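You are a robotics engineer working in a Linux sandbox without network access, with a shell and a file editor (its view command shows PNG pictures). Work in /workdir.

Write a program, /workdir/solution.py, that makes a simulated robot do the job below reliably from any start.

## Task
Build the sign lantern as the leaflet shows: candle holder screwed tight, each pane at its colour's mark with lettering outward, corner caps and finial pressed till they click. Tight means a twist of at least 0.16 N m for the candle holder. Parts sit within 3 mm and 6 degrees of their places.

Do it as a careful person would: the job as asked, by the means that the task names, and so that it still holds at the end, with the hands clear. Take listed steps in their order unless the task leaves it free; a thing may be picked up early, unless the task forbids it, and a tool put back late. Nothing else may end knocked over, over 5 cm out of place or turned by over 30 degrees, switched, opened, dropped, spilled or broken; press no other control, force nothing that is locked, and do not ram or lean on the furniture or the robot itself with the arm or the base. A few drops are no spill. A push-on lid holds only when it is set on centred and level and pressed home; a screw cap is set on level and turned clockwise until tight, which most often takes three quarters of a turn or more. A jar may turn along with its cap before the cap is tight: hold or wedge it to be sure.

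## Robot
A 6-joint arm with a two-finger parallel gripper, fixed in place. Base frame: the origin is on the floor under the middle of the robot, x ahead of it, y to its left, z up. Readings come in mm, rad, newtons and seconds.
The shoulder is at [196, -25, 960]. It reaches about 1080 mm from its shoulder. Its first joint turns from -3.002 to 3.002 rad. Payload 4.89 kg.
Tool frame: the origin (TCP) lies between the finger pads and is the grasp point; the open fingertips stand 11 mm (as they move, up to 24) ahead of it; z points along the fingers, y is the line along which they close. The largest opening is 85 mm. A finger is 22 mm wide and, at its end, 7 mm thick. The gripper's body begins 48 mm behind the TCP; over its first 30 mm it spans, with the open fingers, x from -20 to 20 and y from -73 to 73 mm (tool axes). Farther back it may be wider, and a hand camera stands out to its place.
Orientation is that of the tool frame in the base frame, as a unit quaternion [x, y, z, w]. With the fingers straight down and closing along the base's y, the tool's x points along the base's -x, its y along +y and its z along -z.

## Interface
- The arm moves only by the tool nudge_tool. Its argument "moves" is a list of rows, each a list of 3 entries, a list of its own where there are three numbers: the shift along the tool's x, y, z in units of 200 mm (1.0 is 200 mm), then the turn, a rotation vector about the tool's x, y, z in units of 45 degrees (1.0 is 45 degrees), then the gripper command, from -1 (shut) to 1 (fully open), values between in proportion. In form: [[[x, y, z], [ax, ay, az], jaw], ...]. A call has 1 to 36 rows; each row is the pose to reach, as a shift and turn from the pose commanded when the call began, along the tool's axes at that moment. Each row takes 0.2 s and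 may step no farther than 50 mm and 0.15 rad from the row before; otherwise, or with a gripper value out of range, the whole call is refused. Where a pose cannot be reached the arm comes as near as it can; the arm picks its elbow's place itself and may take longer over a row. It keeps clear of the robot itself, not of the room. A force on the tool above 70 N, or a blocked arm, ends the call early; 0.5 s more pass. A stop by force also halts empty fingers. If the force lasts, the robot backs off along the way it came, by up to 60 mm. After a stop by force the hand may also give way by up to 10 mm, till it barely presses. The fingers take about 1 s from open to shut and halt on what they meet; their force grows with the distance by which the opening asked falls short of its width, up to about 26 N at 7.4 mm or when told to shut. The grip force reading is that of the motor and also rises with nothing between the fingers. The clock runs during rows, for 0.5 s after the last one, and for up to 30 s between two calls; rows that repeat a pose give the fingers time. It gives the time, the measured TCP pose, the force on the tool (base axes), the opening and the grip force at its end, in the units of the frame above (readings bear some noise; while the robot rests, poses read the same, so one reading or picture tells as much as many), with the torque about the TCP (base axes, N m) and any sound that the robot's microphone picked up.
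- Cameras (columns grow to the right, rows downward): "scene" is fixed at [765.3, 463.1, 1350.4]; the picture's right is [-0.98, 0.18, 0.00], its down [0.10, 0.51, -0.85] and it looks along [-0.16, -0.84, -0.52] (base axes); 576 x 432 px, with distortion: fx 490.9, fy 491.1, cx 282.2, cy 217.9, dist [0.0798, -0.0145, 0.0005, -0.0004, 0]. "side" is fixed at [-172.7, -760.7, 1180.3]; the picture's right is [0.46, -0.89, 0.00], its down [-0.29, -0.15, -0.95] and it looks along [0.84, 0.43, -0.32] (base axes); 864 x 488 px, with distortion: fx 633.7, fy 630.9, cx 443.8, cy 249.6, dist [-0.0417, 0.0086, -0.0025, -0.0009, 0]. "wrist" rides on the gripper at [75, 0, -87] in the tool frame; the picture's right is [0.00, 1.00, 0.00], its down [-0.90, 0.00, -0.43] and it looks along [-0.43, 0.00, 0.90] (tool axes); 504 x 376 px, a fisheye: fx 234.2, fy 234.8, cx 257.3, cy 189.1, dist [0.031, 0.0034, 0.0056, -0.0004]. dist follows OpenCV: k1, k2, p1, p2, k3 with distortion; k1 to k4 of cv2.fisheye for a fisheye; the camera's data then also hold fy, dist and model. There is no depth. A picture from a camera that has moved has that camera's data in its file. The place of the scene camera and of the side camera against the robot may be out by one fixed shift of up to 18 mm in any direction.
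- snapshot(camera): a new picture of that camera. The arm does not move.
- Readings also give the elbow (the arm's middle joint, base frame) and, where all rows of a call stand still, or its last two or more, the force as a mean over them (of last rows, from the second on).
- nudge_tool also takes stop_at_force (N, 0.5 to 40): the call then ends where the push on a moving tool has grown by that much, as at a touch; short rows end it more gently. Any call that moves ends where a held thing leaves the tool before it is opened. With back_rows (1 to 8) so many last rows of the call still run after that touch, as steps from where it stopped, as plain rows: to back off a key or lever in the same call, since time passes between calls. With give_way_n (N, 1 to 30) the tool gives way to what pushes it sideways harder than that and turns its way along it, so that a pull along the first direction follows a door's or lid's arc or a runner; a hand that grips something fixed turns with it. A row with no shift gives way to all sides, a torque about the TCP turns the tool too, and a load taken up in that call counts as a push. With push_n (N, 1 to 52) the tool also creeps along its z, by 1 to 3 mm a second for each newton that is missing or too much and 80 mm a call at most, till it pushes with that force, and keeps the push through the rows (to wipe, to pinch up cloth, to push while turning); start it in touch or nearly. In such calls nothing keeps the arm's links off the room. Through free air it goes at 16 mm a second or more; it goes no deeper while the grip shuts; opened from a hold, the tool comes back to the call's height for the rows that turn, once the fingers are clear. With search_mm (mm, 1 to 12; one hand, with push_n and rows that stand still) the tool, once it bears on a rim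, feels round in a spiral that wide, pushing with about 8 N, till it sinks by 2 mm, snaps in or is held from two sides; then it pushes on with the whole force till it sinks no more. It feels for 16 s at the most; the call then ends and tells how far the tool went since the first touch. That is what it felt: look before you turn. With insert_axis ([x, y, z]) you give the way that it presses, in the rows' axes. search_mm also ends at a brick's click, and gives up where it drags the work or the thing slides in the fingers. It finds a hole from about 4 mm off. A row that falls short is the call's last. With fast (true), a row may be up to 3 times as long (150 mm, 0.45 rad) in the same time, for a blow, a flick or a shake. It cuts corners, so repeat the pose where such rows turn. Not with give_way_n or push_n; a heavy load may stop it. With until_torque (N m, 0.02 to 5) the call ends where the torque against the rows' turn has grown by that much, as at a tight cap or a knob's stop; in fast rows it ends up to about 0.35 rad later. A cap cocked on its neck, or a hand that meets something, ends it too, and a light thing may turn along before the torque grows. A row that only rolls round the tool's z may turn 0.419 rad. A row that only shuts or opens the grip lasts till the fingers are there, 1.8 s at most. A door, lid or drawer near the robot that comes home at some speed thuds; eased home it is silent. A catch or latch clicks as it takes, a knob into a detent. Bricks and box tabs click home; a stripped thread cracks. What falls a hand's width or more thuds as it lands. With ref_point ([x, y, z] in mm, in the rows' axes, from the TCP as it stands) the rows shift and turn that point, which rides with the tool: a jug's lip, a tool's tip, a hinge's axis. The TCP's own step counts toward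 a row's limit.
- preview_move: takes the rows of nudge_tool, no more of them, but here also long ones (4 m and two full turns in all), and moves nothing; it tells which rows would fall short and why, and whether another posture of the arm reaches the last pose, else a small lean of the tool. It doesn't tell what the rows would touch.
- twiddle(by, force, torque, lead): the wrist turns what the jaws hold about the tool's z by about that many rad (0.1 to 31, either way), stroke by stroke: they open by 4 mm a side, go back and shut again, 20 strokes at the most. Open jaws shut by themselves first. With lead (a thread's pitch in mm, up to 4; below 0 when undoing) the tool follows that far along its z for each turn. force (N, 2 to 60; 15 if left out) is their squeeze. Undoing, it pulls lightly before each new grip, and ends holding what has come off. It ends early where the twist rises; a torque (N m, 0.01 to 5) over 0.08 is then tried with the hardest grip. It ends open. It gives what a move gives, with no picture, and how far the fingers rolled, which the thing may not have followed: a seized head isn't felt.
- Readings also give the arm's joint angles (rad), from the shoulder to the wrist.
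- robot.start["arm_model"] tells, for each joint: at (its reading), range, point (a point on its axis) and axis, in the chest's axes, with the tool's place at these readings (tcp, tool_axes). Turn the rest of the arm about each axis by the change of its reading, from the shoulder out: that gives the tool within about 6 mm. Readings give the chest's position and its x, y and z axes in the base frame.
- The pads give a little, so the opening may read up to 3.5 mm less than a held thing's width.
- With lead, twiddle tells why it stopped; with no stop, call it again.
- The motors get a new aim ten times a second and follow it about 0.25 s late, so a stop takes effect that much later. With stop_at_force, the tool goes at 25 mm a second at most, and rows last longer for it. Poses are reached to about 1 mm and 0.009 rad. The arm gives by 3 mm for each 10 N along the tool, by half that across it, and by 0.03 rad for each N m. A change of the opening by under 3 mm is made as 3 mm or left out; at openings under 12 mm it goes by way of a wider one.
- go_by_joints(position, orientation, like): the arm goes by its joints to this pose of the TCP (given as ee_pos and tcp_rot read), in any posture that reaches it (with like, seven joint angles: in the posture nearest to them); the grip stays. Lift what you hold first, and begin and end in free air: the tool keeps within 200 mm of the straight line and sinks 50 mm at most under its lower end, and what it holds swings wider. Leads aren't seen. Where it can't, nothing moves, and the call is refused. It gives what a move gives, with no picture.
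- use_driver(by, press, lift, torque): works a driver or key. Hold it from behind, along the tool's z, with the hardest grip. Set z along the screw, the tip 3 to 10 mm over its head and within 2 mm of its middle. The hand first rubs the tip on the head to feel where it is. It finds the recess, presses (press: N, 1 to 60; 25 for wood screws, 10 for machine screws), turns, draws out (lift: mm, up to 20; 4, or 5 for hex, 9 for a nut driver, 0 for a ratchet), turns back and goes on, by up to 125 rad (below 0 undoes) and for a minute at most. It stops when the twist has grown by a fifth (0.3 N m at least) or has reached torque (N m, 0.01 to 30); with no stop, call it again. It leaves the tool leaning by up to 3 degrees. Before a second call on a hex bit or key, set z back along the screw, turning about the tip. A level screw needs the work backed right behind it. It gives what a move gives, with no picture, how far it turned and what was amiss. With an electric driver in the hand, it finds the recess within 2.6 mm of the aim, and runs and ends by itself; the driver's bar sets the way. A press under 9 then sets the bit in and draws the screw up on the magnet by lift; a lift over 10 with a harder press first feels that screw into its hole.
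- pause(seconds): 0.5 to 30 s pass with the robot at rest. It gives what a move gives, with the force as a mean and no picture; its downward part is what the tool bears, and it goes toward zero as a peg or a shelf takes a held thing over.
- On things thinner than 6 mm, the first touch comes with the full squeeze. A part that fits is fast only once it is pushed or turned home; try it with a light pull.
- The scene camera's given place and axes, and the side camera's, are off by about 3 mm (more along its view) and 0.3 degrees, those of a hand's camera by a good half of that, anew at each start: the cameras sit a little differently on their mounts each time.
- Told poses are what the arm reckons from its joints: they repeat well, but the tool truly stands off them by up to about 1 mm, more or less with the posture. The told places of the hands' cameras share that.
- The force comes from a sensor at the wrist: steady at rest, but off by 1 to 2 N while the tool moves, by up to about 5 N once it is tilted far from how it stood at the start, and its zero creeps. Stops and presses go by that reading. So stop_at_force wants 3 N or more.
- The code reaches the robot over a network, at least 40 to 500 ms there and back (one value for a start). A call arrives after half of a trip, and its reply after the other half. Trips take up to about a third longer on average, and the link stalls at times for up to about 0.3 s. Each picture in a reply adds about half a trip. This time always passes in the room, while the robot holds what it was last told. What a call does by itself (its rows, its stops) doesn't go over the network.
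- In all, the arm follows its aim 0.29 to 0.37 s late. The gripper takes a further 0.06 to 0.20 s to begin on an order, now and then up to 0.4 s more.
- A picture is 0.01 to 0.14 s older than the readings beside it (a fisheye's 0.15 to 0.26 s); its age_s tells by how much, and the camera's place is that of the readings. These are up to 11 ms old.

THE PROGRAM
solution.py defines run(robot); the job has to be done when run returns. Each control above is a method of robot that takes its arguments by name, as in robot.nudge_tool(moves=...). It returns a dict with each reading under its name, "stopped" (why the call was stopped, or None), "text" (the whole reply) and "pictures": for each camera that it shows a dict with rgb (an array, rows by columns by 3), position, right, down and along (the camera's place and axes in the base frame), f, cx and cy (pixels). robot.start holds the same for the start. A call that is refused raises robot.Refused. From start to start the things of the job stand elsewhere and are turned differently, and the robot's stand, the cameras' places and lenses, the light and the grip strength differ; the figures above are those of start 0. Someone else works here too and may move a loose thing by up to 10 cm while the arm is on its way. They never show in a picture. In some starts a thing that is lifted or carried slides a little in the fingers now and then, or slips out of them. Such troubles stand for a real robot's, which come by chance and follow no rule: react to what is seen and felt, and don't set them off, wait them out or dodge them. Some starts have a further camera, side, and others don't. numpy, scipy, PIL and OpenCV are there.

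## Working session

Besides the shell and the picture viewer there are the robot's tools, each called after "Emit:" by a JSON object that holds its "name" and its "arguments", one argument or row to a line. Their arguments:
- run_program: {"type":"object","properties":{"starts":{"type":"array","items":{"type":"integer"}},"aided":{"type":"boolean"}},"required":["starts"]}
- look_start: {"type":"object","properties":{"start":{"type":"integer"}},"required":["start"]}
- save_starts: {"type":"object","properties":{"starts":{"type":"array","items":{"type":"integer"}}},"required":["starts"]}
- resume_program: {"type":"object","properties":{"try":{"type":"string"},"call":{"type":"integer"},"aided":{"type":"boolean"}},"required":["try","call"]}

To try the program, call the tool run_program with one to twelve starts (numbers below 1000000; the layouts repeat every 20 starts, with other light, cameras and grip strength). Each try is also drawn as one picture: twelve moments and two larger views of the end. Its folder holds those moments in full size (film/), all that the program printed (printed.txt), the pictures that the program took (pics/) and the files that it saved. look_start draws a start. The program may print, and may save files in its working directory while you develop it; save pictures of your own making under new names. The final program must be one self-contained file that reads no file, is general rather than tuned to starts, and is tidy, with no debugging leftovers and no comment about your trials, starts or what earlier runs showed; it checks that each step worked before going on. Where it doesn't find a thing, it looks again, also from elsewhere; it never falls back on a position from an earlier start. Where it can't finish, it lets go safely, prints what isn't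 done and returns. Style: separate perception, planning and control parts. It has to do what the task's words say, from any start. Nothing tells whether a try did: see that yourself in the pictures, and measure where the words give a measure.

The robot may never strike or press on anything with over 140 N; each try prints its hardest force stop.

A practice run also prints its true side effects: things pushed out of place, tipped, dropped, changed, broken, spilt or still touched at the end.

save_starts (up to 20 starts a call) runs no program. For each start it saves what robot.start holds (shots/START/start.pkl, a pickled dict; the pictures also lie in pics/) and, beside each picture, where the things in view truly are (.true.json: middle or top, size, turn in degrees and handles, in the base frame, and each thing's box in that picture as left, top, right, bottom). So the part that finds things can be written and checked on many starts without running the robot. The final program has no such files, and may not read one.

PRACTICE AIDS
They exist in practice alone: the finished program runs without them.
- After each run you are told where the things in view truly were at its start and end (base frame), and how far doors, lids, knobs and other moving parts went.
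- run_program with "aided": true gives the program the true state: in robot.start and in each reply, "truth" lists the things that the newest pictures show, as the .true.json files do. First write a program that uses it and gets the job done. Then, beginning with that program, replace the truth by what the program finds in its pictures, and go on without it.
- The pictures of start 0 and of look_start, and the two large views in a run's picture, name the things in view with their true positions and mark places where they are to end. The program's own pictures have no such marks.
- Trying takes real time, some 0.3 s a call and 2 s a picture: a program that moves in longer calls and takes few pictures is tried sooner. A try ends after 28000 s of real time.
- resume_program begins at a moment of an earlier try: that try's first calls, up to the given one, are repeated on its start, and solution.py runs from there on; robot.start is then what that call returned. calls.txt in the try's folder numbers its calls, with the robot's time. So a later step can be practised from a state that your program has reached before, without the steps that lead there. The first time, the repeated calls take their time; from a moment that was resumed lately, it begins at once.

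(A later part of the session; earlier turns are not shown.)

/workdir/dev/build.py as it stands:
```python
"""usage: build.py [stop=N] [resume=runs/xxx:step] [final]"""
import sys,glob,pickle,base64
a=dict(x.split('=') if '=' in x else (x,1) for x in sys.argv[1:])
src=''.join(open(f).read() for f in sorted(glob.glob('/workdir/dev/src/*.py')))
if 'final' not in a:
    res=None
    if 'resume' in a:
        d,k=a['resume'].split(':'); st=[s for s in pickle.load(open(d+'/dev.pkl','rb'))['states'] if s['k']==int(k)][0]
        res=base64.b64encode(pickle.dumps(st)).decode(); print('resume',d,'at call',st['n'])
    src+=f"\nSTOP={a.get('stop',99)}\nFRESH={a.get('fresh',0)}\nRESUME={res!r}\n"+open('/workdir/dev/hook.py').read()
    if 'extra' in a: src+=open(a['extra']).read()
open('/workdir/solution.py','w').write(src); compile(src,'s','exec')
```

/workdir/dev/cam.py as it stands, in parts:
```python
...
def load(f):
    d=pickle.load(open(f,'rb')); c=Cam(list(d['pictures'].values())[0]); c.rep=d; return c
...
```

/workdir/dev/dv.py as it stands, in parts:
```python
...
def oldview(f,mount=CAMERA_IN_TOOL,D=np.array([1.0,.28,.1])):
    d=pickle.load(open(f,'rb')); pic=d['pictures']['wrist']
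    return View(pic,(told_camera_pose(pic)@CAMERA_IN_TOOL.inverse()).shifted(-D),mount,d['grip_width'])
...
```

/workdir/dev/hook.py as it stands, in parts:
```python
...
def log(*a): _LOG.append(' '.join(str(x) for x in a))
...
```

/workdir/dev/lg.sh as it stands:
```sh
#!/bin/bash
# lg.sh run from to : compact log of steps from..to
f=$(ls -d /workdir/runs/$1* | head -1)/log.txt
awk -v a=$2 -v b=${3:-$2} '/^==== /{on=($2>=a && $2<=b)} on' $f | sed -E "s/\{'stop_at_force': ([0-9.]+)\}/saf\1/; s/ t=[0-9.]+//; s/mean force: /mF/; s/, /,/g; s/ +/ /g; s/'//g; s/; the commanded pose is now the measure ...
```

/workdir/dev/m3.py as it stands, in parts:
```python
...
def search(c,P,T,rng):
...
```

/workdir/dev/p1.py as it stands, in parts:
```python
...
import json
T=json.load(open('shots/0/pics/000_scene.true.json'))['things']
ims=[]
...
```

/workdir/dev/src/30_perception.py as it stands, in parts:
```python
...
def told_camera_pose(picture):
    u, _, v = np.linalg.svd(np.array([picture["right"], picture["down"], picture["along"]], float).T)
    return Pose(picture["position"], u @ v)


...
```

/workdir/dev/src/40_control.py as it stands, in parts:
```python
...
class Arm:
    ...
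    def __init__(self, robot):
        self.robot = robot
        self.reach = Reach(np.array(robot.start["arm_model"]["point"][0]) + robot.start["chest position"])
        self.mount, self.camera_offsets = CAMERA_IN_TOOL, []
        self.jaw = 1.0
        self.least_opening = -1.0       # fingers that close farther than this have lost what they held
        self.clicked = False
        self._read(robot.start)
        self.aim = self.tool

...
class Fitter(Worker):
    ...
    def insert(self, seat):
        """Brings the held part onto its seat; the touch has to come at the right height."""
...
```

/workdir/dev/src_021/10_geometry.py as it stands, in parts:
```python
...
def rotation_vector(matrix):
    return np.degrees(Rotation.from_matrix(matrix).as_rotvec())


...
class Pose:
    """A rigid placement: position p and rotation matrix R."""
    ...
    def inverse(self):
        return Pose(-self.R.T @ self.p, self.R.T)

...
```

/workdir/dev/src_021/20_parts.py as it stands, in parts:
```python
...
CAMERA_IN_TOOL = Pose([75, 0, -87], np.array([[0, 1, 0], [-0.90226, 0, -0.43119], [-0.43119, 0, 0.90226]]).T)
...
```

```bash
cd /workdir; cat > tmp/m.py <<'EOF'
import sys; sys.path.insert(0,'/workdir/dev')
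from dv import *
import json
rows=[]
for f in sorted(glob.glob('shots/*/start.pkl')):
    s=pickle.load(open(f,'rb')); t=Pose(s['ee_pos'],Rotation.from_quat(s['tcp_rot']).as_matrix())
    e=CAMERA_IN_TOOL.inverse()@t.inverse()@told_camera_pose(s['pictures']['wrist']); w=s['pictures']['wrist']
    tr=json.load(open(f.replace('start.pkl','pics/000_scene.true.json'))); tr=tr if isinstance(tr,list) else tr.get('things',tr)
    b=[x for x in tr if 'base' in x.get('name','')]
    rows.append([*e.p,*rotation_vector(e.R),w['f'],*w['rgb'].shape[:2],w.get('model')=='fisheye',*s['ee_pos'],*(np.array(s['arm_model']['point'][0])+s['chest position'])]+(list(b[0]['middle']) if b else [np.nan]*3))
r=np.array(rows,float); print(len(r)); print(np.nanmin(r,0)); print(np.nanmax(r,0))
EOF
python tmp/m.py; python dev/build.py
```

```text
Traceback (most recent call last):
  File "/workdir/tmp/m.py", line 10, in <module>
    rows.append([*e.p,*rotation_vector(e.R),w['f'],*w['rgb'].shape[:2],w.get('model')=='fisheye',*s['ee_pos'],*(np.array(s['arm_model']['point'][0])+s['chest position'])]+(list(b[0]['middle']) if b else [np.nan]*3))
                                                                                                                                                                                 ~~~~^^^^^^^^^^
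KeyError: 'middle'
```

```bash
cd /workdir; head -c 400 shots/900001/pics/000_scene.true.json; sed -i "s/list(b\[0\]\['middle'\])/list([v for k,v in b[0].items() if isinstance(v,list) and len(v)==3][0])/" tmp/m.py; python tmp/m.py
```

```text
{"time_s": 0.0, "things": [{"name": "sign lantern base", "centre": [542.0, -452.0, 751.0], "size": [156.0, 156.0, 41.0], "yaw": -138.0, "tilt": 0, "foot_top_z": [730.0, 771.0], "box": [212, 213, 318, 288]}, {"name": "sign candle", "centre": [384.0, -544.0, 759.0], "size": [16.0, 16.0, 50.0], "yaw": -134.0, "tilt": 0, "foot_top_z": [734.0, 784.0], "box": [304, 285, 314, 311]}, {"name": "glass chimn30
[  -1.1    -1.     -0.7    -0.09   -0.11   -0.12  234.2   376.    504.      1.    121.   -508.9   978.6    59.8    -0.2   959.8   459.   -494.    751.  ]
[   1.25    0.85    0.26    0.16    0.09    0.13  234.2   376.    504.      1.    643.6    63.3  1080.6    60.2     0.2   960.2   720.   -232.    751.  ]
```

Emit:
{"name": "run_program", "arguments": {
  "starts": [200,201,202,203,204,205,206,207,208,209,210,211]
}}

```text
start 200: the program ran to its end; ended at 1139 s after 491 calls; force stops 0; side effects: none; picture: runs/024_start200/film.png
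truly, at the start (base frame, mm): sign lantern base middle [658.0, -365.0, 751.0], turned -130.0 degrees; sign candle middle [522.0, -458.0, 759.0], turned -135.0 degrees; glass chimney middle [626.0, -562.0, 770.0], turned -135.0 degrees; lantern post middle [991.0, -216.0, 807.0], turned -138.0 degrees; lantern post middle [944.0, -258.0, 807.0], turned -138.0 degrees; lantern post middle [898.0, -299.0, 807.0], turned -138.0 degrees; lantern post middle [851.0, -340.0, 807.0], turned -138.0 degrees; green lantern pane middle [477.0, -615.0, 788.0], turned -135.0 degrees; orange lantern pane middle [537.0, -676.0, 788.0], turned -135.0 degrees; blue lantern pane middle [446.0, -584.0, 788.0], turned -135.0 degrees; yellow lantern pane middle [507.0, -645.0, 788.0], turned -135.0 degrees; lantern top frame middle [847.0, -127.0, 747.0], turned -138.0 degrees; lantern roof middle [424.0, -514.0, 765.0], turned -125.0 degrees; candle holder middle [569.0, -505.0, 747.0], turned -135.0 degrees; corner cap middle [712.0, -170.0, 743.0], turned -138.0 degrees; corner cap middle [747.0, -209.0, 743.0], turned -138.0 degrees
truly, at the end (base frame, mm): sign lantern base middle [658.0, -365.0, 751.0], turned -130.0 degrees; sign candle middle [658.0, -365.0, 800.0], turned -113.0 degrees; glass chimney middle [658.0, -364.0, 811.0], turned -114.0 degrees; lantern post middle [735.0, -358.0, 816.0], turned -130.0 degrees; lantern post middle [580.0, -372.0, 816.0], turned -131.0 degrees; lantern post middle [651.0, -287.0, 816.0], turned 140.0 degrees; lantern post middle [665.0, -443.0, 816.0], turned 139.0 degrees; green lantern pane middle [616.0, -330.0, 812.0], turned -130.0 degrees; orange lantern pane middle [622.0, -407.0, 812.0], turned -40.0 degrees; blue lantern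 pane middle [700.0, -401.0, 812.0], turned 50.0 degrees; yellow lantern pane middle [693.0, -323.0, 812.0], turned 140.0 degrees; lantern top frame middle [658.0, -365.0, 873.0], turned 140.0 degrees; lantern roof middle [658.0, -364.0, 902.0], turned -129.0 degrees; candle holder middle [658.0, -365.0, 774.0], turned 53.0 degrees; corner cap middle [735.0, -358.0, 888.0], turned -132.0 degrees; corner cap middle [651.0, -287.0, 888.0], turned -147.0 degrees
The lantern is built.

start 201: the program ran to its end; ended at 964 s after 487 calls; force stops 0; side effects: none; picture: runs/024_start201/film.png
truly, at the start (base frame, mm): sign lantern base middle [542.0, -452.0, 751.0], turned -138.0 degrees; sign candle middle [384.0, -544.0, 759.0], turned -134.0 degrees; glass chimney middle [490.0, -646.0, 770.0], turned -134.0 degrees; lantern post middle [850.0, -268.0, 807.0], turned -137.0 degrees; lantern post middle [805.0, -310.0, 807.0], turned -137.0 degrees; lantern post middle [759.0, -353.0, 807.0], turned -137.0 degrees; lantern post middle [714.0, -395.0, 807.0], turned -137.0 degrees; green lantern pane middle [342.0, -702.0, 788.0], turned -134.0 degrees; orange lantern pane middle [404.0, -761.0, 788.0], turned -134.0 degrees; blue lantern pane middle [310.0, -672.0, 788.0], turned -134.0 degrees; yellow lantern pane middle [373.0, -731.0, 788.0], turned -134.0 degrees; lantern top frame middle [705.0, -182.0, 747.0], turned -137.0 degrees; lantern roof middle [251.0, -616.0, 765.0], turned -134.0 degrees; candle holder middle [432.0, -590.0, 747.0], turned -134.0 degrees; corner cap middle [571.0, -229.0, 743.0], turned -137.0 degrees; corner cap middle [606.0, -267.0, 743.0], turned -137.0 degrees
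truly, at the end (base frame, mm): sign lantern base middle [542.0, -452.0, 751.0], turned -138.0 degrees; sign candle middle [542.0, -451.0, 800.0], turned -123.0 degrees; glass chimney middle [543.0, -452.0, 811.0], turned -123.0 degrees; lantern post middle [620.0, -457.0, 816.0], turned 133.0 degrees; lantern post middle [547.0, -374.0, 816.0], turned 132.0 degrees; lantern post middle [464.0, -447.0, 816.0], turned -139.0 degrees; lantern post middle [537.0, -529.0, 816.0], turned 131.0 degrees; green lantern pane middle [507.0, -410.0, 812.0], turned -139.0 degrees; orange lantern pane middle [500.0, -488.0, 812.0], turned -49.0 degrees; blue lantern pane middle [579.0, -493.0, 812.0], turned 41.0 degrees; yellow lantern pane middle [583.0, -416.0, 812.0], turned 131.0 degrees; lantern top frame middle [542.0, -451.0, 873.0], turned 131.0 degrees; lantern roof middle [541.0, -452.0, 902.0], turned -139.0 degrees; candle holder middle [542.0, -452.0, 774.0], turned 48.0 degrees; corner cap middle [537.0, -529.0, 888.0], turned -144.0 degrees; corner cap middle [464.0, -447.0, 888.0], turned -156.0 degrees
The lantern is built.

start 202: the program ran to its end; ended at 958 s after 468 calls; force stops 0; side effects: none; picture: runs/024_start202/film.png
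truly, at the start (base frame, mm): sign lantern base middle [666.0, -293.0, 751.0], turned -49.0 degrees; sign candle middle [477.0, -352.0, 759.0], turned -133.0 degrees; glass chimney middle [585.0, -452.0, 770.0], turned -133.0 degrees; lantern post middle [956.0, -106.0, 807.0], turned -141.0 degrees; lantern post middle [908.0, -146.0, 807.0], turned -141.0 degrees; lantern post middle [860.0, -185.0, 807.0], turned -141.0 degrees; lantern post middle [812.0, -224.0, 807.0], turned -141.0 degrees; green lantern pane middle [438.0, -511.0, 788.0], turned -133.0 degrees; orange lantern pane middle [502.0, -569.0, 788.0], turned -133.0 degrees; blue lantern pane middle [407.0, -482.0, 788.0], turned -133.0 degrees; yellow lantern pane middle [470.0, -540.0, 788.0], turned -133.0 degrees; lantern top frame middle [816.0, -12.0, 747.0], turned -141.0 degrees; lantern roof middle [367.0, -402.0, 765.0], turned -168.0 degrees; candle holder middle [526.0, -398.0, 747.0], turned -133.0 degrees; corner cap middle [679.0, -50.0, 743.0], turned -141.0 degrees; corner cap middle [712.0, -90.0, 743.0], turned -141.0 degrees
truly, at the end (base frame, mm): sign lantern base middle [666.0, -293.0, 751.0], turned -49.0 degrees; sign candle middle [666.0, -292.0, 800.0], turned -107.0 degrees; glass chimney middle [666.0, -293.0, 811.0], turned -107.0 degrees; lantern post middle [743.0, -298.0, 816.0], turned 131.0 degrees; lantern post middle [671.0, -215.0, 816.0], turned 131.0 degrees; lantern post middle [588.0, -287.0, 816.0], turned -139.0 degrees; lantern post middle [661.0, -370.0, 816.0], turned 132.0 degrees; green lantern pane middle [625.0, -329.0, 812.0], turned -49.0 degrees; orange lantern pane middle [702.0, -334.0, 812.0], turned 41.0 degrees; blue lantern pane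 middle [707.0, -258.0, 812.0], turned 131.0 degrees; yellow lantern pane middle [629.0, -252.0, 812.0], turned -139.0 degrees; lantern top frame middle [666.0, -292.0, 873.0], turned 131.0 degrees; lantern roof middle [665.0, -293.0, 902.0], turned -139.0 degrees; candle holder middle [666.0, -293.0, 774.0], turned -29.0 degrees; corner cap middle [743.0, -298.0, 888.0], turned -125.0 degrees; corner cap middle [588.0, -287.0, 888.0], turned -160.0 degrees
The lantern is built.

start 203: the program ran to its end; ended at 1011 s after 496 calls; force stops 0; side effects: none; picture: runs/024_start203/film.png
truly, at the start (base frame, mm): sign lantern base middle [607.0, -313.0, 751.0], turned -132.0 degrees; sign candle middle [451.0, -387.0, 759.0], turned -135.0 degrees; glass chimney middle [555.0, -491.0, 770.0], turned -135.0 degrees; lantern post middle [919.0, -130.0, 807.0], turned -135.0 degrees; lantern post middle [875.0, -174.0, 807.0], turned -135.0 degrees; lantern post middle [832.0, -217.0, 807.0], turned -135.0 degrees; lantern post middle [788.0, -261.0, 807.0], turned -135.0 degrees; green lantern pane middle [406.0, -544.0, 788.0], turned -135.0 degrees; orange lantern pane middle [467.0, -605.0, 788.0], turned -135.0 degrees; blue lantern pane middle [375.0, -514.0, 788.0], turned -135.0 degrees; yellow lantern pane middle [436.0, -574.0, 788.0], turned -135.0 degrees; lantern top frame middle [771.0, -49.0, 747.0], turned -135.0 degrees; lantern roof middle [311.0, -484.0, 765.0], turned -151.0 degrees; candle holder middle [499.0, -435.0, 747.0], turned -135.0 degrees; corner cap middle [639.0, -101.0, 743.0], turned -135.0 degrees; corner cap middle [675.0, -138.0, 743.0], turned -135.0 degrees
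truly, at the end (base frame, mm): sign lantern base middle [607.0, -313.0, 751.0], turned -132.0 degrees; sign candle middle [607.0, -312.0, 800.0], turned -117.0 degrees; glass chimney middle [607.0, -313.0, 811.0], turned -117.0 degrees; lantern post middle [603.0, -235.0, 816.0], turned -131.0 degrees; lantern post middle [612.0, -391.0, 816.0], turned 138.0 degrees; lantern post middle [685.0, -309.0, 816.0], turned 141.0 degrees; lantern post middle [529.0, -318.0, 816.0], turned -133.0 degrees; green lantern pane middle [566.0, -277.0, 812.0], turned -132.0 degrees; orange lantern pane middle [570.0, -355.0, 812.0], turned -41.0 degrees; blue lantern pane middle [648.0, -350.0, 812.0], turned 48.0 degrees; yellow lantern pane middle [643.0, -272.0, 812.0], turned 138.0 degrees; lantern top frame middle [607.0, -313.0, 873.0], turned 138.0 degrees; lantern roof middle [607.0, -312.0, 903.0], turned -132.0 degrees; candle holder middle [607.0, -313.0, 774.0], turned -34.0 degrees; corner cap middle [612.0, -391.0, 888.0], turned -131.0 degrees; corner cap middle [529.0, -318.0, 888.0], turned -146.0 degrees
The lantern is built.

start 204: the program ran to its end; ended at 1014 s after 485 calls; force stops 0; side effects: none; picture: runs/024_start204/film.png
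truly, at the start (base frame, mm): sign lantern base middle [459.0, -368.0, 751.0], turned 125.0 degrees; sign candle middle [300.0, -474.0, 759.0], turned -133.0 degrees; glass chimney middle [408.0, -574.0, 770.0], turned -133.0 degrees; lantern post middle [774.0, -203.0, 807.0], turned -136.0 degrees; lantern post middle [729.0, -246.0, 807.0], turned -136.0 degrees; lantern post middle [684.0, -289.0, 807.0], turned -136.0 degrees; lantern post middle [639.0, -331.0, 807.0], turned -136.0 degrees; green lantern pane middle [261.0, -633.0, 788.0], turned -133.0 degrees; orange lantern pane middle [324.0, -691.0, 788.0], turned -133.0 degrees; blue lantern pane middle [229.0, -603.0, 788.0], turned -133.0 degrees; yellow lantern pane middle [292.0, -662.0, 788.0], turned -133.0 degrees; lantern top frame middle [627.0, -119.0, 747.0], turned -136.0 degrees; lantern roof middle [204.0, -510.0, 765.0], turned 38.0 degrees; candle holder middle [349.0, -519.0, 747.0], turned -133.0 degrees; corner cap middle [493.0, -168.0, 743.0], turned -136.0 degrees; corner cap middle [529.0, -205.0, 743.0], turned -136.0 degrees
truly, at the end (base frame, mm): sign lantern base middle [459.0, -368.0, 751.0], turned 124.0 degrees; sign candle middle [459.0, -368.0, 800.0], turned -113.0 degrees; glass chimney middle [460.0, -367.0, 811.0], turned -113.0 degrees; lantern post middle [474.0, -291.0, 816.0], turned -144.0 degrees; lantern post middle [536.0, -383.0, 816.0], turned 125.0 degrees; lantern post middle [445.0, -445.0, 816.0], turned 124.0 degrees; lantern post middle [383.0, -354.0, 816.0], turned -146.0 degrees; green lantern pane middle [505.0, -337.0, 812.0], turned 124.0 degrees; orange lantern pane middle [429.0, -323.0, 812.0], turned -145.0 degrees; blue lantern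 pane middle [415.0, -399.0, 812.0], turned -56.0 degrees; yellow lantern pane middle [490.0, -414.0, 812.0], turned 34.0 degrees; lantern top frame middle [459.0, -368.0, 873.0], turned 124.0 degrees; lantern roof middle [459.0, -368.0, 902.0], turned 34.0 degrees; candle holder middle [459.0, -368.0, 774.0], turned 44.0 degrees; corner cap middle [445.0, -445.0, 888.0], turned -162.0 degrees; corner cap middle [383.0, -354.0, 888.0], turned -147.0 degrees
The lantern is built.

start 205: the program ran to its end; ended at 1137 s after 496 calls; force stops 0; side effects: none; picture: runs/024_start205/film.png
truly, at the start (base frame, mm): sign lantern base middle [569.0, -271.0, 751.0], turned -132.0 degrees; sign candle middle [409.0, -358.0, 759.0], turned -135.0 degrees; glass chimney middle [512.0, -463.0, 770.0], turned -135.0 degrees; lantern post middle [887.0, -88.0, 807.0], turned -131.0 degrees; lantern post middle [847.0, -135.0, 807.0], turned -131.0 degrees; lantern post middle [806.0, -182.0, 807.0], turned -131.0 degrees; lantern post middle [766.0, -229.0, 807.0], turned -131.0 degrees; green lantern pane middle [363.0, -515.0, 788.0], turned -135.0 degrees; orange lantern pane middle [423.0, -576.0, 788.0], turned -135.0 degrees; blue lantern pane middle [332.0, -484.0, 788.0], turned -135.0 degrees; yellow lantern pane middle [393.0, -545.0, 788.0], turned -135.0 degrees; lantern top frame middle [734.0, -18.0, 747.0], turned -131.0 degrees; lantern roof middle [275.0, -426.0, 765.0], turned -135.0 degrees; candle holder middle [456.0, -406.0, 747.0], turned -135.0 degrees; corner cap middle [605.0, -79.0, 743.0], turned -131.0 degrees; corner cap middle [645.0, -113.0, 743.0], turned -131.0 degrees
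truly, at the end (base frame, mm): sign lantern base middle [569.0, -271.0, 751.0], turned -131.0 degrees; sign candle middle [568.0, -271.0, 800.0], turned -116.0 degrees; glass chimney middle [568.0, -271.0, 811.0], turned -117.0 degrees; lantern post middle [646.0, -266.0, 816.0], turned 139.0 degrees; lantern post middle [563.0, -194.0, 816.0], turned 139.0 degrees; lantern post middle [491.0, -276.0, 816.0], turned -131.0 degrees; lantern post middle [574.0, -348.0, 816.0], turned 139.0 degrees; green lantern pane middle [527.0, -235.0, 812.0], turned -131.0 degrees; orange lantern pane middle [532.0, -313.0, 812.0], turned -41.0 degrees; blue lantern pane middle [610.0, -307.0, 812.0], turned 49.0 degrees; yellow lantern pane middle [604.0, -230.0, 812.0], turned 139.0 degrees; lantern top frame middle [569.0, -271.0, 873.0], turned 139.0 degrees; lantern roof middle [569.0, -270.0, 902.0], turned -131.0 degrees; candle holder middle [569.0, -271.0, 774.0], turned 62.0 degrees; corner cap middle [646.0, -266.0, 888.0], turned -135.0 degrees; corner cap middle [491.0, -276.0, 888.0], turned -135.0 degrees
The lantern is built.

start 206: the program ran to its end; ended at 958 s after 478 calls; force stops 0; side effects: none; picture: runs/024_start206/film.png
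truly, at the start (base frame, mm): sign lantern base middle [591.0, -232.0, 751.0], turned -135.0 degrees; sign candle middle [433.0, -324.0, 759.0], turned -131.0 degrees; glass chimney middle [544.0, -420.0, 770.0], turned -131.0 degrees; lantern post middle [914.0, -82.0, 807.0], turned -142.0 degrees; lantern post middle [865.0, -119.0, 807.0], turned -142.0 degrees; lantern post middle [816.0, -157.0, 807.0], turned -142.0 degrees; lantern post middle [767.0, -195.0, 807.0], turned -142.0 degrees; green lantern pane middle [400.0, -484.0, 788.0], turned -131.0 degrees; orange lantern pane middle [465.0, -540.0, 788.0], turned -131.0 degrees; blue lantern pane middle [367.0, -456.0, 788.0], turned -131.0 degrees; yellow lantern pane middle [432.0, -512.0, 788.0], turned -131.0 degrees; lantern top frame middle [777.0, 18.0, 747.0], turned -142.0 degrees; lantern roof middle [325.0, -385.0, 765.0], turned -106.0 degrees; candle holder middle [484.0, -368.0, 747.0], turned -131.0 degrees; corner cap middle [639.0, -16.0, 743.0], turned -142.0 degrees; corner cap middle [671.0, -58.0, 743.0], turned -142.0 degrees
truly, at the end (base frame, mm): sign lantern base middle [591.0, -232.0, 751.0], turned -135.0 degrees; sign candle middle [591.0, -232.0, 800.0], turned -115.0 degrees; glass chimney middle [591.0, -232.0, 811.0], turned -62.0 degrees; lantern post middle [669.0, -232.0, 816.0], turned 135.0 degrees; lantern post middle [513.0, -232.0, 816.0], turned -135.0 degrees; lantern post middle [591.0, -154.0, 816.0], turned 136.0 degrees; lantern post middle [591.0, -310.0, 816.0], turned 135.0 degrees; green lantern pane middle [552.0, -193.0, 812.0], turned -135.0 degrees; orange lantern pane middle [552.0, -270.0, 812.0], turned -45.0 degrees; blue lantern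 pane middle [630.0, -271.0, 812.0], turned 45.0 degrees; yellow lantern pane middle [630.0, -193.0, 812.0], turned 135.0 degrees; lantern top frame middle [591.0, -232.0, 873.0], turned 135.0 degrees; lantern roof middle [591.0, -232.0, 902.0], turned -135.0 degrees; candle holder middle [591.0, -232.0, 774.0], turned -23.0 degrees; corner cap middle [669.0, -232.0, 888.0], turned -114.0 degrees; corner cap middle [591.0, -154.0, 888.0], turned -157.0 degrees
The lantern is built.

start 207: the program ran to its end; ended at 1023 s after 498 calls; force stops 0; side effects: none; picture: runs/024_start207/film.png
truly, at the start (base frame, mm): sign lantern base middle [513.0, -357.0, 751.0], turned -144.0 degrees; sign candle middle [383.0, -460.0, 759.0], turned -136.0 degrees; glass chimney middle [485.0, -565.0, 770.0], turned -136.0 degrees; lantern post middle [847.0, -206.0, 807.0], turned -135.0 degrees; lantern post middle [803.0, -250.0, 807.0], turned -135.0 degrees; lantern post middle [758.0, -294.0, 807.0], turned -135.0 degrees; lantern post middle [714.0, -337.0, 807.0], turned -135.0 degrees; green lantern pane middle [335.0, -616.0, 788.0], turned -136.0 degrees; orange lantern pane middle [395.0, -677.0, 788.0], turned -136.0 degrees; blue lantern pane middle [305.0, -585.0, 788.0], turned -136.0 degrees; yellow lantern pane middle [365.0, -647.0, 788.0], turned -136.0 degrees; lantern top frame middle [699.0, -125.0, 747.0], turned -135.0 degrees; lantern roof middle [248.0, -526.0, 765.0], turned -136.0 degrees; candle holder middle [430.0, -508.0, 747.0], turned -136.0 degrees; corner cap middle [566.0, -175.0, 743.0], turned -135.0 degrees; corner cap middle [603.0, -213.0, 743.0], turned -135.0 degrees
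truly, at the end (base frame, mm): sign lantern base middle [513.0, -357.0, 751.0], turned -144.0 degrees; sign candle middle [512.0, -357.0, 800.0], turned -114.0 degrees; glass chimney middle [513.0, -358.0, 811.0], turned -114.0 degrees; lantern post middle [525.0, -280.0, 816.0], turned -144.0 degrees; lantern post middle [590.0, -369.0, 816.0], turned 124.0 degrees; lantern post middle [436.0, -345.0, 816.0], turned -147.0 degrees; lantern post middle [501.0, -434.0, 816.0], turned 126.0 degrees; green lantern pane middle [480.0, -313.0, 812.0], turned -143.0 degrees; orange lantern pane middle [468.0, -390.0, 812.0], turned -53.0 degrees; blue lantern pane middle [545.0, -401.0, 812.0], turned 36.0 degrees; yellow lantern pane middle [557.0, -324.0, 812.0], turned 126.0 degrees; lantern top frame middle [512.0, -357.0, 873.0], turned 126.0 degrees; lantern roof middle [512.0, -357.0, 903.0], turned -144.0 degrees; candle holder middle [513.0, -357.0, 774.0], turned 45.0 degrees; corner cap middle [501.0, -434.0, 888.0], turned -158.0 degrees; corner cap middle [436.0, -345.0, 888.0], turned -158.0 degrees
The lantern is built.

start 208: the program ran to its end; ended at 1119 s after 498 calls; force stops 0; side effects: none; picture: runs/024_start208/film.png
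truly, at the start (base frame, mm): sign lantern base middle [601.0, -427.0, 751.0], turned -142.0 degrees; sign candle middle [416.0, -493.0, 759.0], turned -135.0 degrees; glass chimney middle [520.0, -597.0, 770.0], turned -135.0 degrees; lantern post middle [884.0, -236.0, 807.0], turned -135.0 degrees; lantern post middle [840.0, -280.0, 807.0], turned -135.0 degrees; lantern post middle [796.0, -324.0, 807.0], turned -135.0 degrees; lantern post middle [753.0, -367.0, 807.0], turned -135.0 degrees; green lantern pane middle [371.0, -650.0, 788.0], turned -135.0 degrees; orange lantern pane middle [431.0, -711.0, 788.0], turned -135.0 degrees; blue lantern pane middle [340.0, -620.0, 788.0], turned -135.0 degrees; yellow lantern pane middle [401.0, -681.0, 788.0], turned -135.0 degrees; lantern top frame middle [735.0, -155.0, 747.0], turned -135.0 degrees; lantern roof middle [282.0, -562.0, 765.0], turned -135.0 degrees; candle holder middle [463.0, -541.0, 747.0], turned -135.0 degrees; corner cap middle [603.0, -207.0, 743.0], turned -135.0 degrees; corner cap middle [640.0, -244.0, 743.0], turned -135.0 degrees
truly, at the end (base frame, mm): sign lantern base middle [601.0, -427.0, 751.0], turned -142.0 degrees; sign candle middle [600.0, -427.0, 800.0], turned -111.0 degrees; glass chimney middle [600.0, -427.0, 811.0], turned -127.0 degrees; lantern post middle [524.0, -418.0, 816.0], turned -146.0 degrees; lantern post middle [592.0, -504.0, 816.0], turned 127.0 degrees; lantern post middle [610.0, -350.0, 816.0], turned -143.0 degrees; lantern post middle [678.0, -437.0, 816.0], turned 128.0 degrees; green lantern pane middle [568.0, -384.0, 812.0], turned -142.0 degrees; orange lantern pane middle [558.0, -461.0, 812.0], turned -51.0 degrees; blue lantern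 pane middle [635.0, -471.0, 812.0], turned 38.0 degrees; yellow lantern pane middle [644.0, -394.0, 812.0], turned 128.0 degrees; lantern top frame middle [601.0, -427.0, 873.0], turned 128.0 degrees; lantern roof middle [601.0, -427.0, 902.0], turned -142.0 degrees; candle holder middle [601.0, -427.0, 774.0], turned 5.0 degrees; corner cap middle [592.0, -504.0, 888.0], turned -143.0 degrees; corner cap middle [524.0, -418.0, 888.0], turned -142.0 degrees
The lantern is built.

start 209: the program ran to its end; ended at 933 s after 471 calls; force stops 0; side effects: none; picture: runs/024_start209/film.png
truly, at the start (base frame, mm): sign lantern base middle [648.0, -272.0, 751.0], turned -149.0 degrees; sign candle middle [510.0, -396.0, 759.0], turned -130.0 degrees; glass chimney middle [622.0, -491.0, 770.0], turned -130.0 degrees; lantern post middle [998.0, -132.0, 807.0], turned -135.0 degrees; lantern post middle [953.0, -176.0, 807.0], turned -135.0 degrees; lantern post middle [909.0, -219.0, 807.0], turned -135.0 degrees; lantern post middle [865.0, -263.0, 807.0], turned -135.0 degrees; green lantern pane middle [478.0, -556.0, 788.0], turned -130.0 degrees; orange lantern pane middle [544.0, -611.0, 788.0], turned -130.0 degrees; blue lantern pane middle [445.0, -528.0, 788.0], turned -130.0 degrees; yellow lantern pane middle [511.0, -584.0, 788.0], turned -130.0 degrees; lantern top frame middle [850.0, -51.0, 747.0], turned -135.0 degrees; lantern roof middle [402.0, -452.0, 765.0], turned -22.0 degrees; candle holder middle [561.0, -439.0, 747.0], turned -130.0 degrees; corner cap middle [717.0, -101.0, 743.0], turned -135.0 degrees; corner cap middle [754.0, -138.0, 743.0], turned -135.0 degrees
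truly, at the end (base frame, mm): sign lantern base middle [648.0, -272.0, 751.0], turned -149.0 degrees; sign candle middle [648.0, -272.0, 800.0], turned -113.0 degrees; glass chimney middle [648.0, -272.0, 811.0], turned -114.0 degrees; lantern post middle [667.0, -197.0, 816.0], turned -145.0 degrees; lantern post middle [573.0, -254.0, 816.0], turned -153.0 degrees; lantern post middle [630.0, -348.0, 816.0], turned 120.0 degrees; lantern post middle [724.0, -291.0, 816.0], turned 122.0 degrees; green lantern pane middle [620.0, -226.0, 812.0], turned -149.0 degrees; orange lantern pane middle [601.0, -301.0, 812.0], turned -59.0 degrees; blue lantern pane middle [677.0, -320.0, 812.0], turned 31.0 degrees; yellow lantern pane middle [696.0, -244.0, 812.0], turned 121.0 degrees; lantern top frame middle [648.0, -272.0, 873.0], turned 121.0 degrees; lantern roof middle [648.0, -272.0, 902.0], turned -59.0 degrees; candle holder middle [648.0, -272.0, 774.0], turned -22.0 degrees; corner cap middle [630.0, -348.0, 888.0], turned -134.0 degrees; corner cap middle [573.0, -254.0, 888.0], turned -149.0 degrees
The lantern is built.

start 210: the program ran to its end; ended at 1043 s after 498 calls; force stops 0; side effects: none; picture: runs/024_start210/film.png
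truly, at the start (base frame, mm): sign lantern base middle [720.0, -346.0, 751.0], turned -57.0 degrees; sign candle middle [557.0, -423.0, 759.0], turned -135.0 degrees; glass chimney middle [661.0, -527.0, 770.0], turned -135.0 degrees; lantern post middle [1033.0, -165.0, 807.0], turned -136.0 degrees; lantern post middle [988.0, -208.0, 807.0], turned -136.0 degrees; lantern post middle [943.0, -250.0, 807.0], turned -136.0 degrees; lantern post middle [899.0, -293.0, 807.0], turned -136.0 degrees; green lantern pane middle [512.0, -579.0, 788.0], turned -135.0 degrees; orange lantern pane middle [573.0, -640.0, 788.0], turned -135.0 degrees; blue lantern pane middle [482.0, -549.0, 788.0], turned -135.0 degrees; yellow lantern pane middle [542.0, -610.0, 788.0], turned -135.0 degrees; lantern top frame middle [887.0, -81.0, 747.0], turned -136.0 degrees; lantern roof middle [424.0, -491.0, 765.0], turned -135.0 degrees; candle holder middle [605.0, -470.0, 747.0], turned -135.0 degrees; corner cap middle [753.0, -129.0, 743.0], turned -136.0 degrees; corner cap middle [789.0, -167.0, 743.0], turned -136.0 degrees
truly, at the end (base frame, mm): sign lantern base middle [720.0, -347.0, 751.0], turned -57.0 degrees; sign candle middle [719.0, -346.0, 800.0], turned -117.0 degrees; glass chimney middle [719.0, -347.0, 811.0], turned -117.0 degrees; lantern post middle [796.0, -363.0, 816.0], turned -148.0 degrees; lantern post middle [643.0, -330.0, 816.0], turned -148.0 degrees; lantern post middle [703.0, -422.0, 816.0], turned -147.0 degrees; lantern post middle [736.0, -270.0, 816.0], turned -146.0 degrees; green lantern pane middle [673.0, -377.0, 812.0], turned -57.0 degrees; orange lantern pane middle [749.0, -393.0, 812.0], turned 33.0 degrees; blue lantern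 pane middle [766.0, -316.0, 812.0], turned 123.0 degrees; yellow lantern pane middle [690.0, -301.0, 812.0], turned -147.0 degrees; lantern top frame middle [719.0, -346.0, 873.0], turned 123.0 degrees; lantern roof middle [720.0, -346.0, 903.0], turned -147.0 degrees; candle holder middle [720.0, -347.0, 774.0], turned -33.0 degrees; corner cap middle [796.0, -363.0, 888.0], turned -134.0 degrees; corner cap middle [643.0, -330.0, 888.0], turned -148.0 degrees
The lantern is built.

start 211: the program ran to its end; ended at 1106 s after 484 calls; force stops 0; side effects: none; picture: runs/024_start211/film.png
truly, at the start (base frame, mm): sign lantern base middle [556.0, -326.0, 751.0], turned 57.0 degrees; sign candle middle [400.0, -431.0, 759.0], turned -132.0 degrees; glass chimney middle [509.0, -530.0, 770.0], turned -132.0 degrees; lantern post middle [883.0, -169.0, 807.0], turned -136.0 degrees; lantern post middle [838.0, -212.0, 807.0], turned -136.0 degrees; lantern post middle [794.0, -255.0, 807.0], turned -136.0 degrees; lantern post middle [749.0, -298.0, 807.0], turned -136.0 degrees; green lantern pane middle [363.0, -590.0, 788.0], turned -132.0 degrees; orange lantern pane middle [426.0, -648.0, 788.0], turned -132.0 degrees; blue lantern pane middle [331.0, -562.0, 788.0], turned -132.0 degrees; yellow lantern pane middle [395.0, -619.0, 788.0], turned -132.0 degrees; lantern top frame middle [736.0, -86.0, 747.0], turned -136.0 degrees; lantern roof middle [270.0, -507.0, 765.0], turned -132.0 degrees; candle holder middle [450.0, -476.0, 747.0], turned -132.0 degrees; corner cap middle [603.0, -135.0, 743.0], turned -136.0 degrees; corner cap middle [639.0, -172.0, 743.0], turned -136.0 degrees
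truly, at the end (base frame, mm): sign lantern base middle [556.0, -326.0, 751.0], turned 57.0 degrees; sign candle middle [555.0, -326.0, 800.0], turned -120.0 degrees; glass chimney middle [557.0, -327.0, 811.0], turned -120.0 degrees; lantern post middle [540.0, -250.0, 816.0], turned -123.0 degrees; lantern post middle [572.0, -402.0, 816.0], turned 147.0 degrees; lantern post middle [632.0, -310.0, 816.0], turned 147.0 degrees; lantern post middle [479.0, -342.0, 816.0], turned -122.0 degrees; green lantern pane middle [601.0, -357.0, 812.0], turned 56.0 degrees; orange lantern pane middle [586.0, -280.0, 812.0], turned 146.0 degrees; blue lantern pane middle [509.0, -296.0, 812.0], turned -123.0 degrees; yellow lantern pane middle [525.0, -372.0, 812.0], turned -34.0 degrees; lantern top frame middle [556.0, -326.0, 873.0], turned 147.0 degrees; lantern roof middle [556.0, -327.0, 903.0], turned -124.0 degrees; candle holder middle [556.0, -326.0, 774.0], turned 55.0 degrees; corner cap middle [632.0, -310.0, 888.0], turned -125.0 degrees; corner cap middle [540.0, -250.0, 888.0], turned -155.0 degrees
The lantern is built.
```

```bash
cd /workdir; python dev/an.py 024 170 2>&1 | head -90
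```

```text
## 024_start200
  1 candle holder : #47 press
  4 post 1 : #173 press ; #174 GAP 9.6
  11 green pane : #330 line_up[80] BASE s0.99/75 d[2.2,0.1,0.0]
  14 corner cap 2 : #403 confirm[100] CAP s0.95/54 d[-0.7,0.7,2.5]
## 024_start201
  14 corner cap 2 : #372 line_up[99] POST_PIN s0.44/18 d[-0.2,0.7,0.0]
## 024_start202
  4 post 1 : #143 try_to_take[32] POST s0.46/123 d[-0.9,-0.8,0.0]
  6 post 3 : #189 HELD[46] v1 g0.25 0.,-0.,-2.5 sw0.0,0.0,0.0 ; #192 HELD[47] v2 g0.42 0.,-0.,-2.5 sw0.0,0.0,0.0 ; #192 HELD[47] v1 g0.58 0.,-0.,-2.5 sw0.0,0.0,0.0
  18 finial : #448 look_over[119] FINIAL s0.70/68 d[-3.4,1.6,0.0]
## 024_start203
  14 corner cap 2 : #395 line_up[98] POST_PIN s0.41/17 d[0.0,0.2,0.0] ; #398 line_up[99] POST_PIN s0.47/17 d[-0.5,0.4,0.0]
  16 corner cap 4 : #450 confirm[112] CAP s0.47/36 d[-0.8,1.1,-1.0]
## 024_start204
  2 candle : #121 confirm[24] CANDLE s0.85/98 d[0.6,-1.0,-2.7]
  3 chimney : #139 press
  7 post 4 : #224 confirm[54] POST s0.78/112 d[0.3,-0.6,-2.0]
## 024_start205
  1 candle holder : #45 press
  6 post 3 : #194 press ; #196 SEARCH [-2.7,0.7,-1.8] ; #197 GAP 13.0 ; #198 NOTE attempt 1 ; #200 HELD[48] v1 g1.44 2.7,-0.,1.3 sw-0.0,-2.5,-0.0 ; #203 HELD[49] v2 g1.35 2.6,-0.,1.5 
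## 024_start206
  3 chimney : #123 look_over[25] CHIMNEY s0.04/140 d[-3.2,2.0,0.0] ; #129 NOTE found chimney [ 466.4 -389.6  733.5] yaw 0.0 tilt 0.0
  14 corner cap 2 : #384 line_up[103] POST_PIN s0.47/15 d[-0.2,0.6,0.0]
## 024_start207
  1 candle holder : #33 try_to_take[14] HOLDER s0.00/182 d[0.0,0.0,0.0] ; #40 NOTE found candle holder [ 363.7 -503.2  732.3] yaw 0.0 tilt 0.0
  2 candle : #137 confirm[29] CANDLE s0.83/98 d[1.0,-0.9,-2.6]
## 024_start208
  1 candle holder : #50 press
  2 candle : #125 press ; #129 confirm[24] CANDLE s0.86/98 d[0.4,-0.6,-2.9]
  6 post 3 : #213 confirm[48] POST s0.76/112 d[0.4,-0.9,-2.4]
  10 orange pane : #297 line_up[73] BASE s0.70/73 d[-0.5,2.1,0.0]
  15 corner cap 3 : #422 line_up[105] POST_PIN s0.46/13 d[-0.7,-1.0,0.0]
## 024_start209
  6 post 3 : #188 HELD[46] v1 g2.32 -1.9,0.,-12. sw-0.0,-0.5,-0.0 ; #191 HELD[47] v2 g2.35 -0.,0.,-7. sw0.0,2.3,-0.0 ; #191 HELD[47] v1 g2.33 -0.4,-0.,-7.5 sw0.0,2.0,-0.0 ; #197 confi
  7 post 4 : #216 confirm[54] POST s0.78/139 d[1.5,-2.6,-1.9]
  12 top frame : #327 HELD[86] v1 g1.90 -0.3,-0.3,-4.3 sw-1.0,1.2,0.0 ; #330 HELD[87] v2 g1.69 -0.1,-0.1,-4.5 sw-0.5,0.5,0.0 ; #330 HELD[87] v1 g1.60 -0.4,-0.1,-4.8 sw-0.3,0.5,0.0
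  15 corner cap 3 : #404 confirm[106] CAP s0.47/36 d[-0.2,0.1,-0.5]
## 024_start210
  2 candle : #127 press
  4 post 1 : #172 confirm[38] POST s0.86/139 d[1.9,-3.2,-2.1]
  10 orange pane : #295 look_over[72] PANE s0.86/312 d[2.6,-3.2,0.0] ; #313 GAP 5.4
## 024_start211
  1 candle holder : #39 HELD[16] v1 g0.48 0.,0.,-3. sw0.0,0.0,0.0 ; #42 HELD[17] v2 g0.49 0.,0.,-3. sw0.0,0.0,0.0 ; #42 HELD[17] v1 g0.48 0.,0.,-3. sw0.0,0.0,0.0
  8 yellow pane : #240 GAP 3.5
  9 blue pane : #269 GAP 6.6
  10 orange pane : #298 GAP 3.6
  11 green pane : #326 GAP 6.9
```

View /workdir/runs/024_start211/film.png

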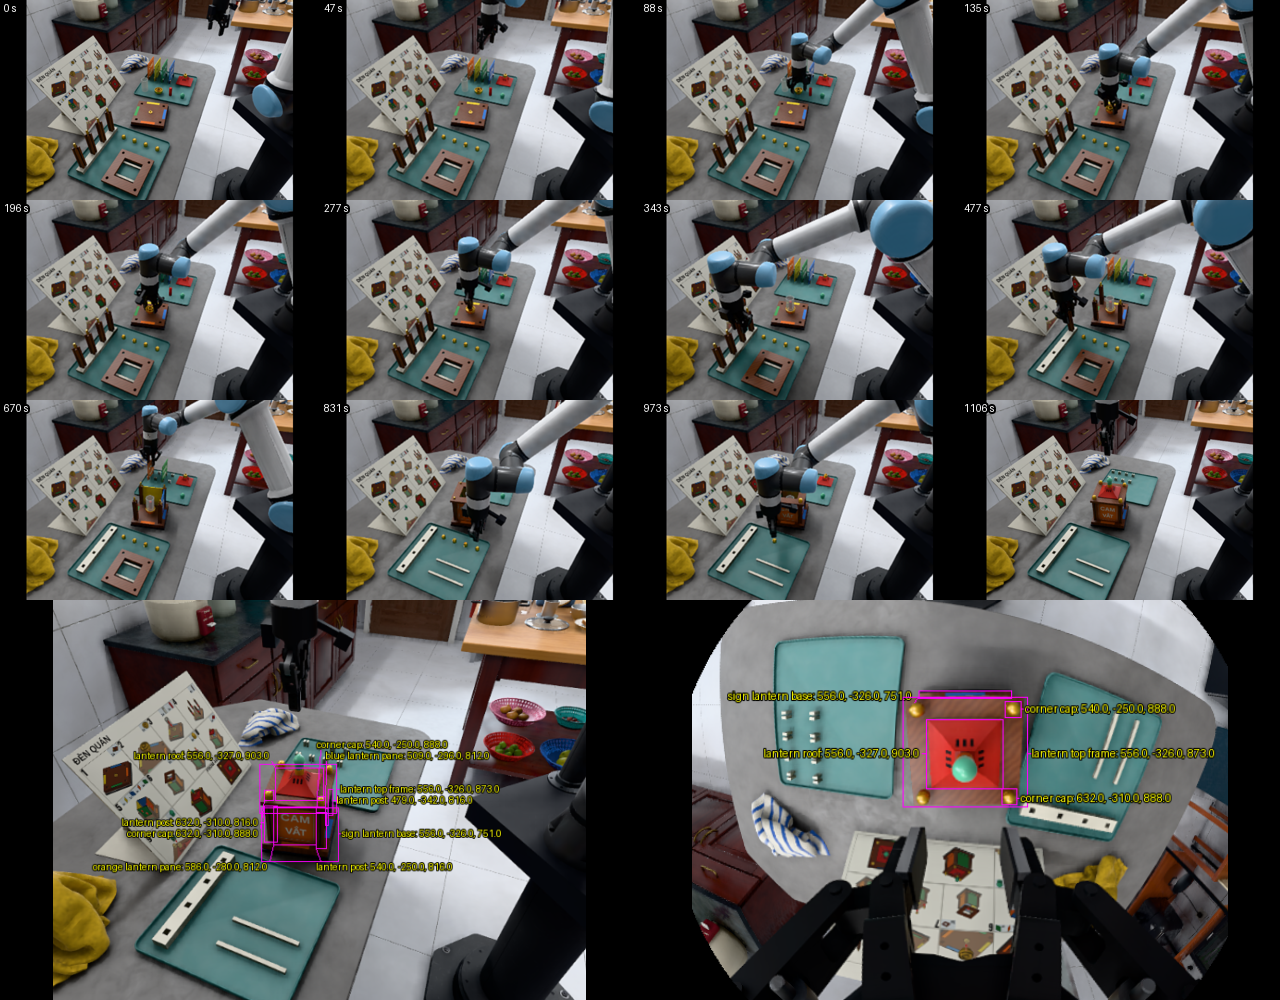

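```bash
cd /workdir; cat > tmp/c.py <<'EOF'
import glob,re,collections,numpy as np
D=collections.defaultdict(list); again=collections.Counter()
for f in sorted(glob.glob('runs/0*/log.txt')):
    if int(f[5:8])<17: continue
    L=open(f).read().split('\n')
    for i,l in enumerate(L):
        if 'LOOK' in l and 'confirm' in l:
            m=re.search(r'fit (\w+) .* sup ([\d.]+)/(\d+) d=\[(.*?)\]',L[i+1])
            if not m: continue
            d=np.array(eval(m[4])); k=m[1]+(' 2nd' if 'look_at' in l else '')
            D[k].append((float(m[2]),int(m[3]),np.hypot(*d[:2]),d[2]))
for k,v in sorted(D.items()):
    v=np.array(v); print(f'{k:12} n={len(v):4} sup min {v[:,0].min():.2f} p5 {np.percentile(v[:,0],5):.2f} med {np.median(v[:,0]):.2f} | cnt min {v[:,1].min():.0f} | xy max {v[:,2].max():.1f} p95 {np.percentile(v[:,2],95):.1f} | z {v[:,3].min():.1f} {v[:,3].max():.1f} | fails {((v[:,0]<=.45)|(v[:,2]>=4)).sum()}')
EOF
python tmp/c.py; W=230 dev/lg.sh 024_start205 6 | sed -n 12,45p
```

```text
CANDLE       n=  48 sup min 0.67 p5 0.68 med 0.78 | cnt min 97 | xy max 2.1 p95 1.3 | z -2.9 0.9 | fails 0
CAP          n= 165 sup min 0.36 p5 0.50 med 0.73 | cnt min 33 | xy max 2.4 p95 1.7 | z -2.0 3.0 | fails 2
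CAP 2nd      n=   2 sup min 0.70 p5 0.70 med 0.75 | cnt min 33 | xy max 2.2 p95 2.2 | z -0.9 -0.7 | fails 0
CHIMNEY      n=  48 sup min 0.75 p5 0.78 med 0.86 | cnt min 117 | xy max 1.3 p95 1.1 | z -0.7 0.5 | fails 0
FINIAL       n=  40 sup min 0.84 p5 0.86 med 0.90 | cnt min 52 | xy max 2.2 p95 1.5 | z -2.4 2.1 | fails 0
FRAME        n=  42 sup min 0.86 p5 0.87 med 0.91 | cnt min 203 | xy max 1.2 p95 1.1 | z -0.6 0.3 | fails 0
HOLDER       n=  48 sup min 0.73 p5 0.77 med 0.89 | cnt min 179 | xy max 1.1 p95 0.9 | z -1.7 -0.3 | fails 0
PANE         n= 174 sup min 0.46 p5 0.65 med 0.91 | cnt min 56 | xy max 1.4 p95 1.1 | z -0.2 1.8 | fails 0
POST         n= 184 sup min 0.71 p5 0.75 med 0.81 | cnt min 111 | xy max 3.7 p95 2.3 | z -2.4 0.9 | fails 0
ROOF         n=  40 sup min 0.84 p5 0.85 med 0.92 | cnt min 191 | xy max 1.5 p95 1.2 | z -1.1 0.7 | fails 0
#184 LOOK 45 put_on.take.take [ 846.6 -134.2 837.7]
#185 take.move n=6 p=[846.8,-133.4,887.2] r=229.4/0.2,0.2 F=[-0.1,0.3,-0.4] T=[-0.08,-0.02,0.02] w=18.0/28.5 
 took lean 0 offset 0
#186 travel.move n=20 p=[536.6,-195.2,903.4] r=139.3/0.0,0.0 F=[0.1,0.0,0.1] T=[-0.02,0.0,0.01] w=18.0/28.5 
#187 LOOK 46 put_on.insert.line_up [ 536.5 -195. 903.4]
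 held POST gain -0.09 foot [ 0. 0. -0.] swing 0.0,-0.0,-0.0 views 1 sw (0,0,0)
 fit BASE [ 569.1 -269.9 757.8] yaw -41.0 tilt 0.0 sup 0.86/137 d=[0.6,0.59,0.0] r=[ 0. 0. -0.]
#188 line_up.move n=5 p=[562.3,-193.6,903.6] r=139.3/0.0,0.0 F=[-0.8,-0.2,0.2] T=[0.0,-0.12,0.02] w=18.0/28.1 
#189 line_up.feel n=9 saf4.0 p=[562.3,-193.8,870.4] r=139.3/0.0,0.0 F=[0.1,0.1,0.3] T=[-0.05,0.0,0.03] w=18.0/29.1 
#190 LOOK 47 put_on.insert.line_up [ 562.1 -193.7 870.4]
 held POST gain -0.20 foot [ 0. 0. -0.] swing 0.0,-0.0,-0.0 views 2 sw (0,0,0)
 held POST gain -0.34 foot [ 0. 0. -0.] swing 0.0,-0.0,-0.0 views 1 sw (0,0,0)
 fit BASE [ 569.3 -270.6 757.8] yaw -41.0 tilt 0.0 sup 0.81/129 d=[0.63,-0.24,0.0] r=[ 0. 0. -0.]
#191 line_up.move n=5 p=[562.2,-193.7,870.4] r=139.3/0.0,0.0 F=[-0.1,-0.4,0.1] T=[0.02,-0.02,0.02] w=18.0/29.0 
#192 settle.move n=5 p=[563.0,-192.1,870.0] r=139.3/0.0,0.0 F=[-0.4,-0.3,0.0] T=[0.0,-0.06,0.03] w=18.0/29.3 
#193 lower.feel n=30 saf4.0 p=[562.9,-192.0,860.5] r=139.3/0.0,0.0 F=[-0.1,0.1,0.9] T=[-0.04,-0.01,0.03] w=18.0/28.9 stopped in row 12: force
#194 lower.press n=4 {push_n: 10,insert_axis: [0.0,-0.0,1.0]} p=[563.3,-192.3,860.4] r=139.3/-0.1,0.0 F=[-0.9,0.5,9.8] T=[0.05,0.06,0.03] w=18.0/29.1 mF[-0.75,0.38,8.32]
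#195 lower.press n=2 p=[562.4,-192.2,860.4] r=139.3/0.0,0.0 F=[0.3,-0.3,1.1] T=[0.03,-0.04,0.03] w=18.0/28.6 
#196 lower.press n=4 {push_n: 12,insert_axis: [0.0,-0.0,1.0],search_mm: 3} p=[559.6,-191.8,858.7] r=138.8/0.4,-0.5 F=[1.1,-1.1,6.1] T=[-0.09,-0.2,0.03] w=18.0/28.6 mF[0.5,-0.23,7.73] | the tool went since the first touch: [-2.7,0.
#197 lower.press n=2 p=[559.8,-191.3,858.7] r=139.3/0.0,-0.3 F=[0.1,-1.4,3.0] T=[-0.11,-0.06,0.03] w=18.0/28.3 
 gap 13.0 off [-3. 0.8]
#198 insert.move n=6 p=[559.5,-190.6,901.7] r=139.3/0.0,0.0 F=[-0.7,-0.4,-0.4] T=[0.02,-0.11,0.03] w=18.0/28.2 
NOTE attempt 1
#199 travel.move n=5 p=[564.4,-217.9,901.1] r=139.3/0.0,0.0 F=[0.1,0.1,0.0] T=[-0.04,0.01,0.03] w=18.0/28.7 
#200 LOOK 48 put_on.insert.line_up [ 564.4 -217.7 901.1]
 held POST gain 1.44 foot [ 2.7 -0. 1.3] swing -0.0,-2.5,-0.0 views 1 sw (0,4,0)
 fit BASE [ 569.2 -270.3 757.8] yaw -40.9 tilt 0.0 sup 0.87/169 d=[0.42,0.14,0.0] r=[0. 0. 0.]
#201 line_up.move n=5 p=[561.6,-191.6,901.9] r=139.1/1.6,-1.7 F=[-0.4,-0.6,-0.3] T=[0.06,-0.08,0.02] w=18.0/28.3 
#202 line_up.feel n=9 saf4.0 p=[562.0,-191.7,868.5] r=139.2/1.6,-1.7 F=[-0.5,-0.1,0.2] T=[-0.02,-0.08,0.04] w=18.0/28.3 
#203 LOOK 49 put_on.insert.line_up [ 561.9 -191.6 868.6]
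 held POST gain 1.35 foot [ 2.6 -0. 1.5] swing -0.0,-2.2,-0.0 views 2 sw (0,4,0)
 held POST gain 1.26 foot [ 2.3 -0. 1.3] swing -0.0,-2.2,-0.0 views 1 sw (0,4,0)
 fit BASE [ 569.4 -270.8 757.8] yaw -41.0 tilt 0.0 sup 0.81/130 d=[0.51,-0.36,0.0] r=[ 0. 0. -0.]
#204 line_up.move n=5 p=[561.9,-191.6,868.5] r=139.1/1.6,-1.7 F=[-0.6,0.0,0.2] T=[-0.03,-0.07,0.03] w=18.0/28.2 mF[-0.45,-0.03,0.22]
```

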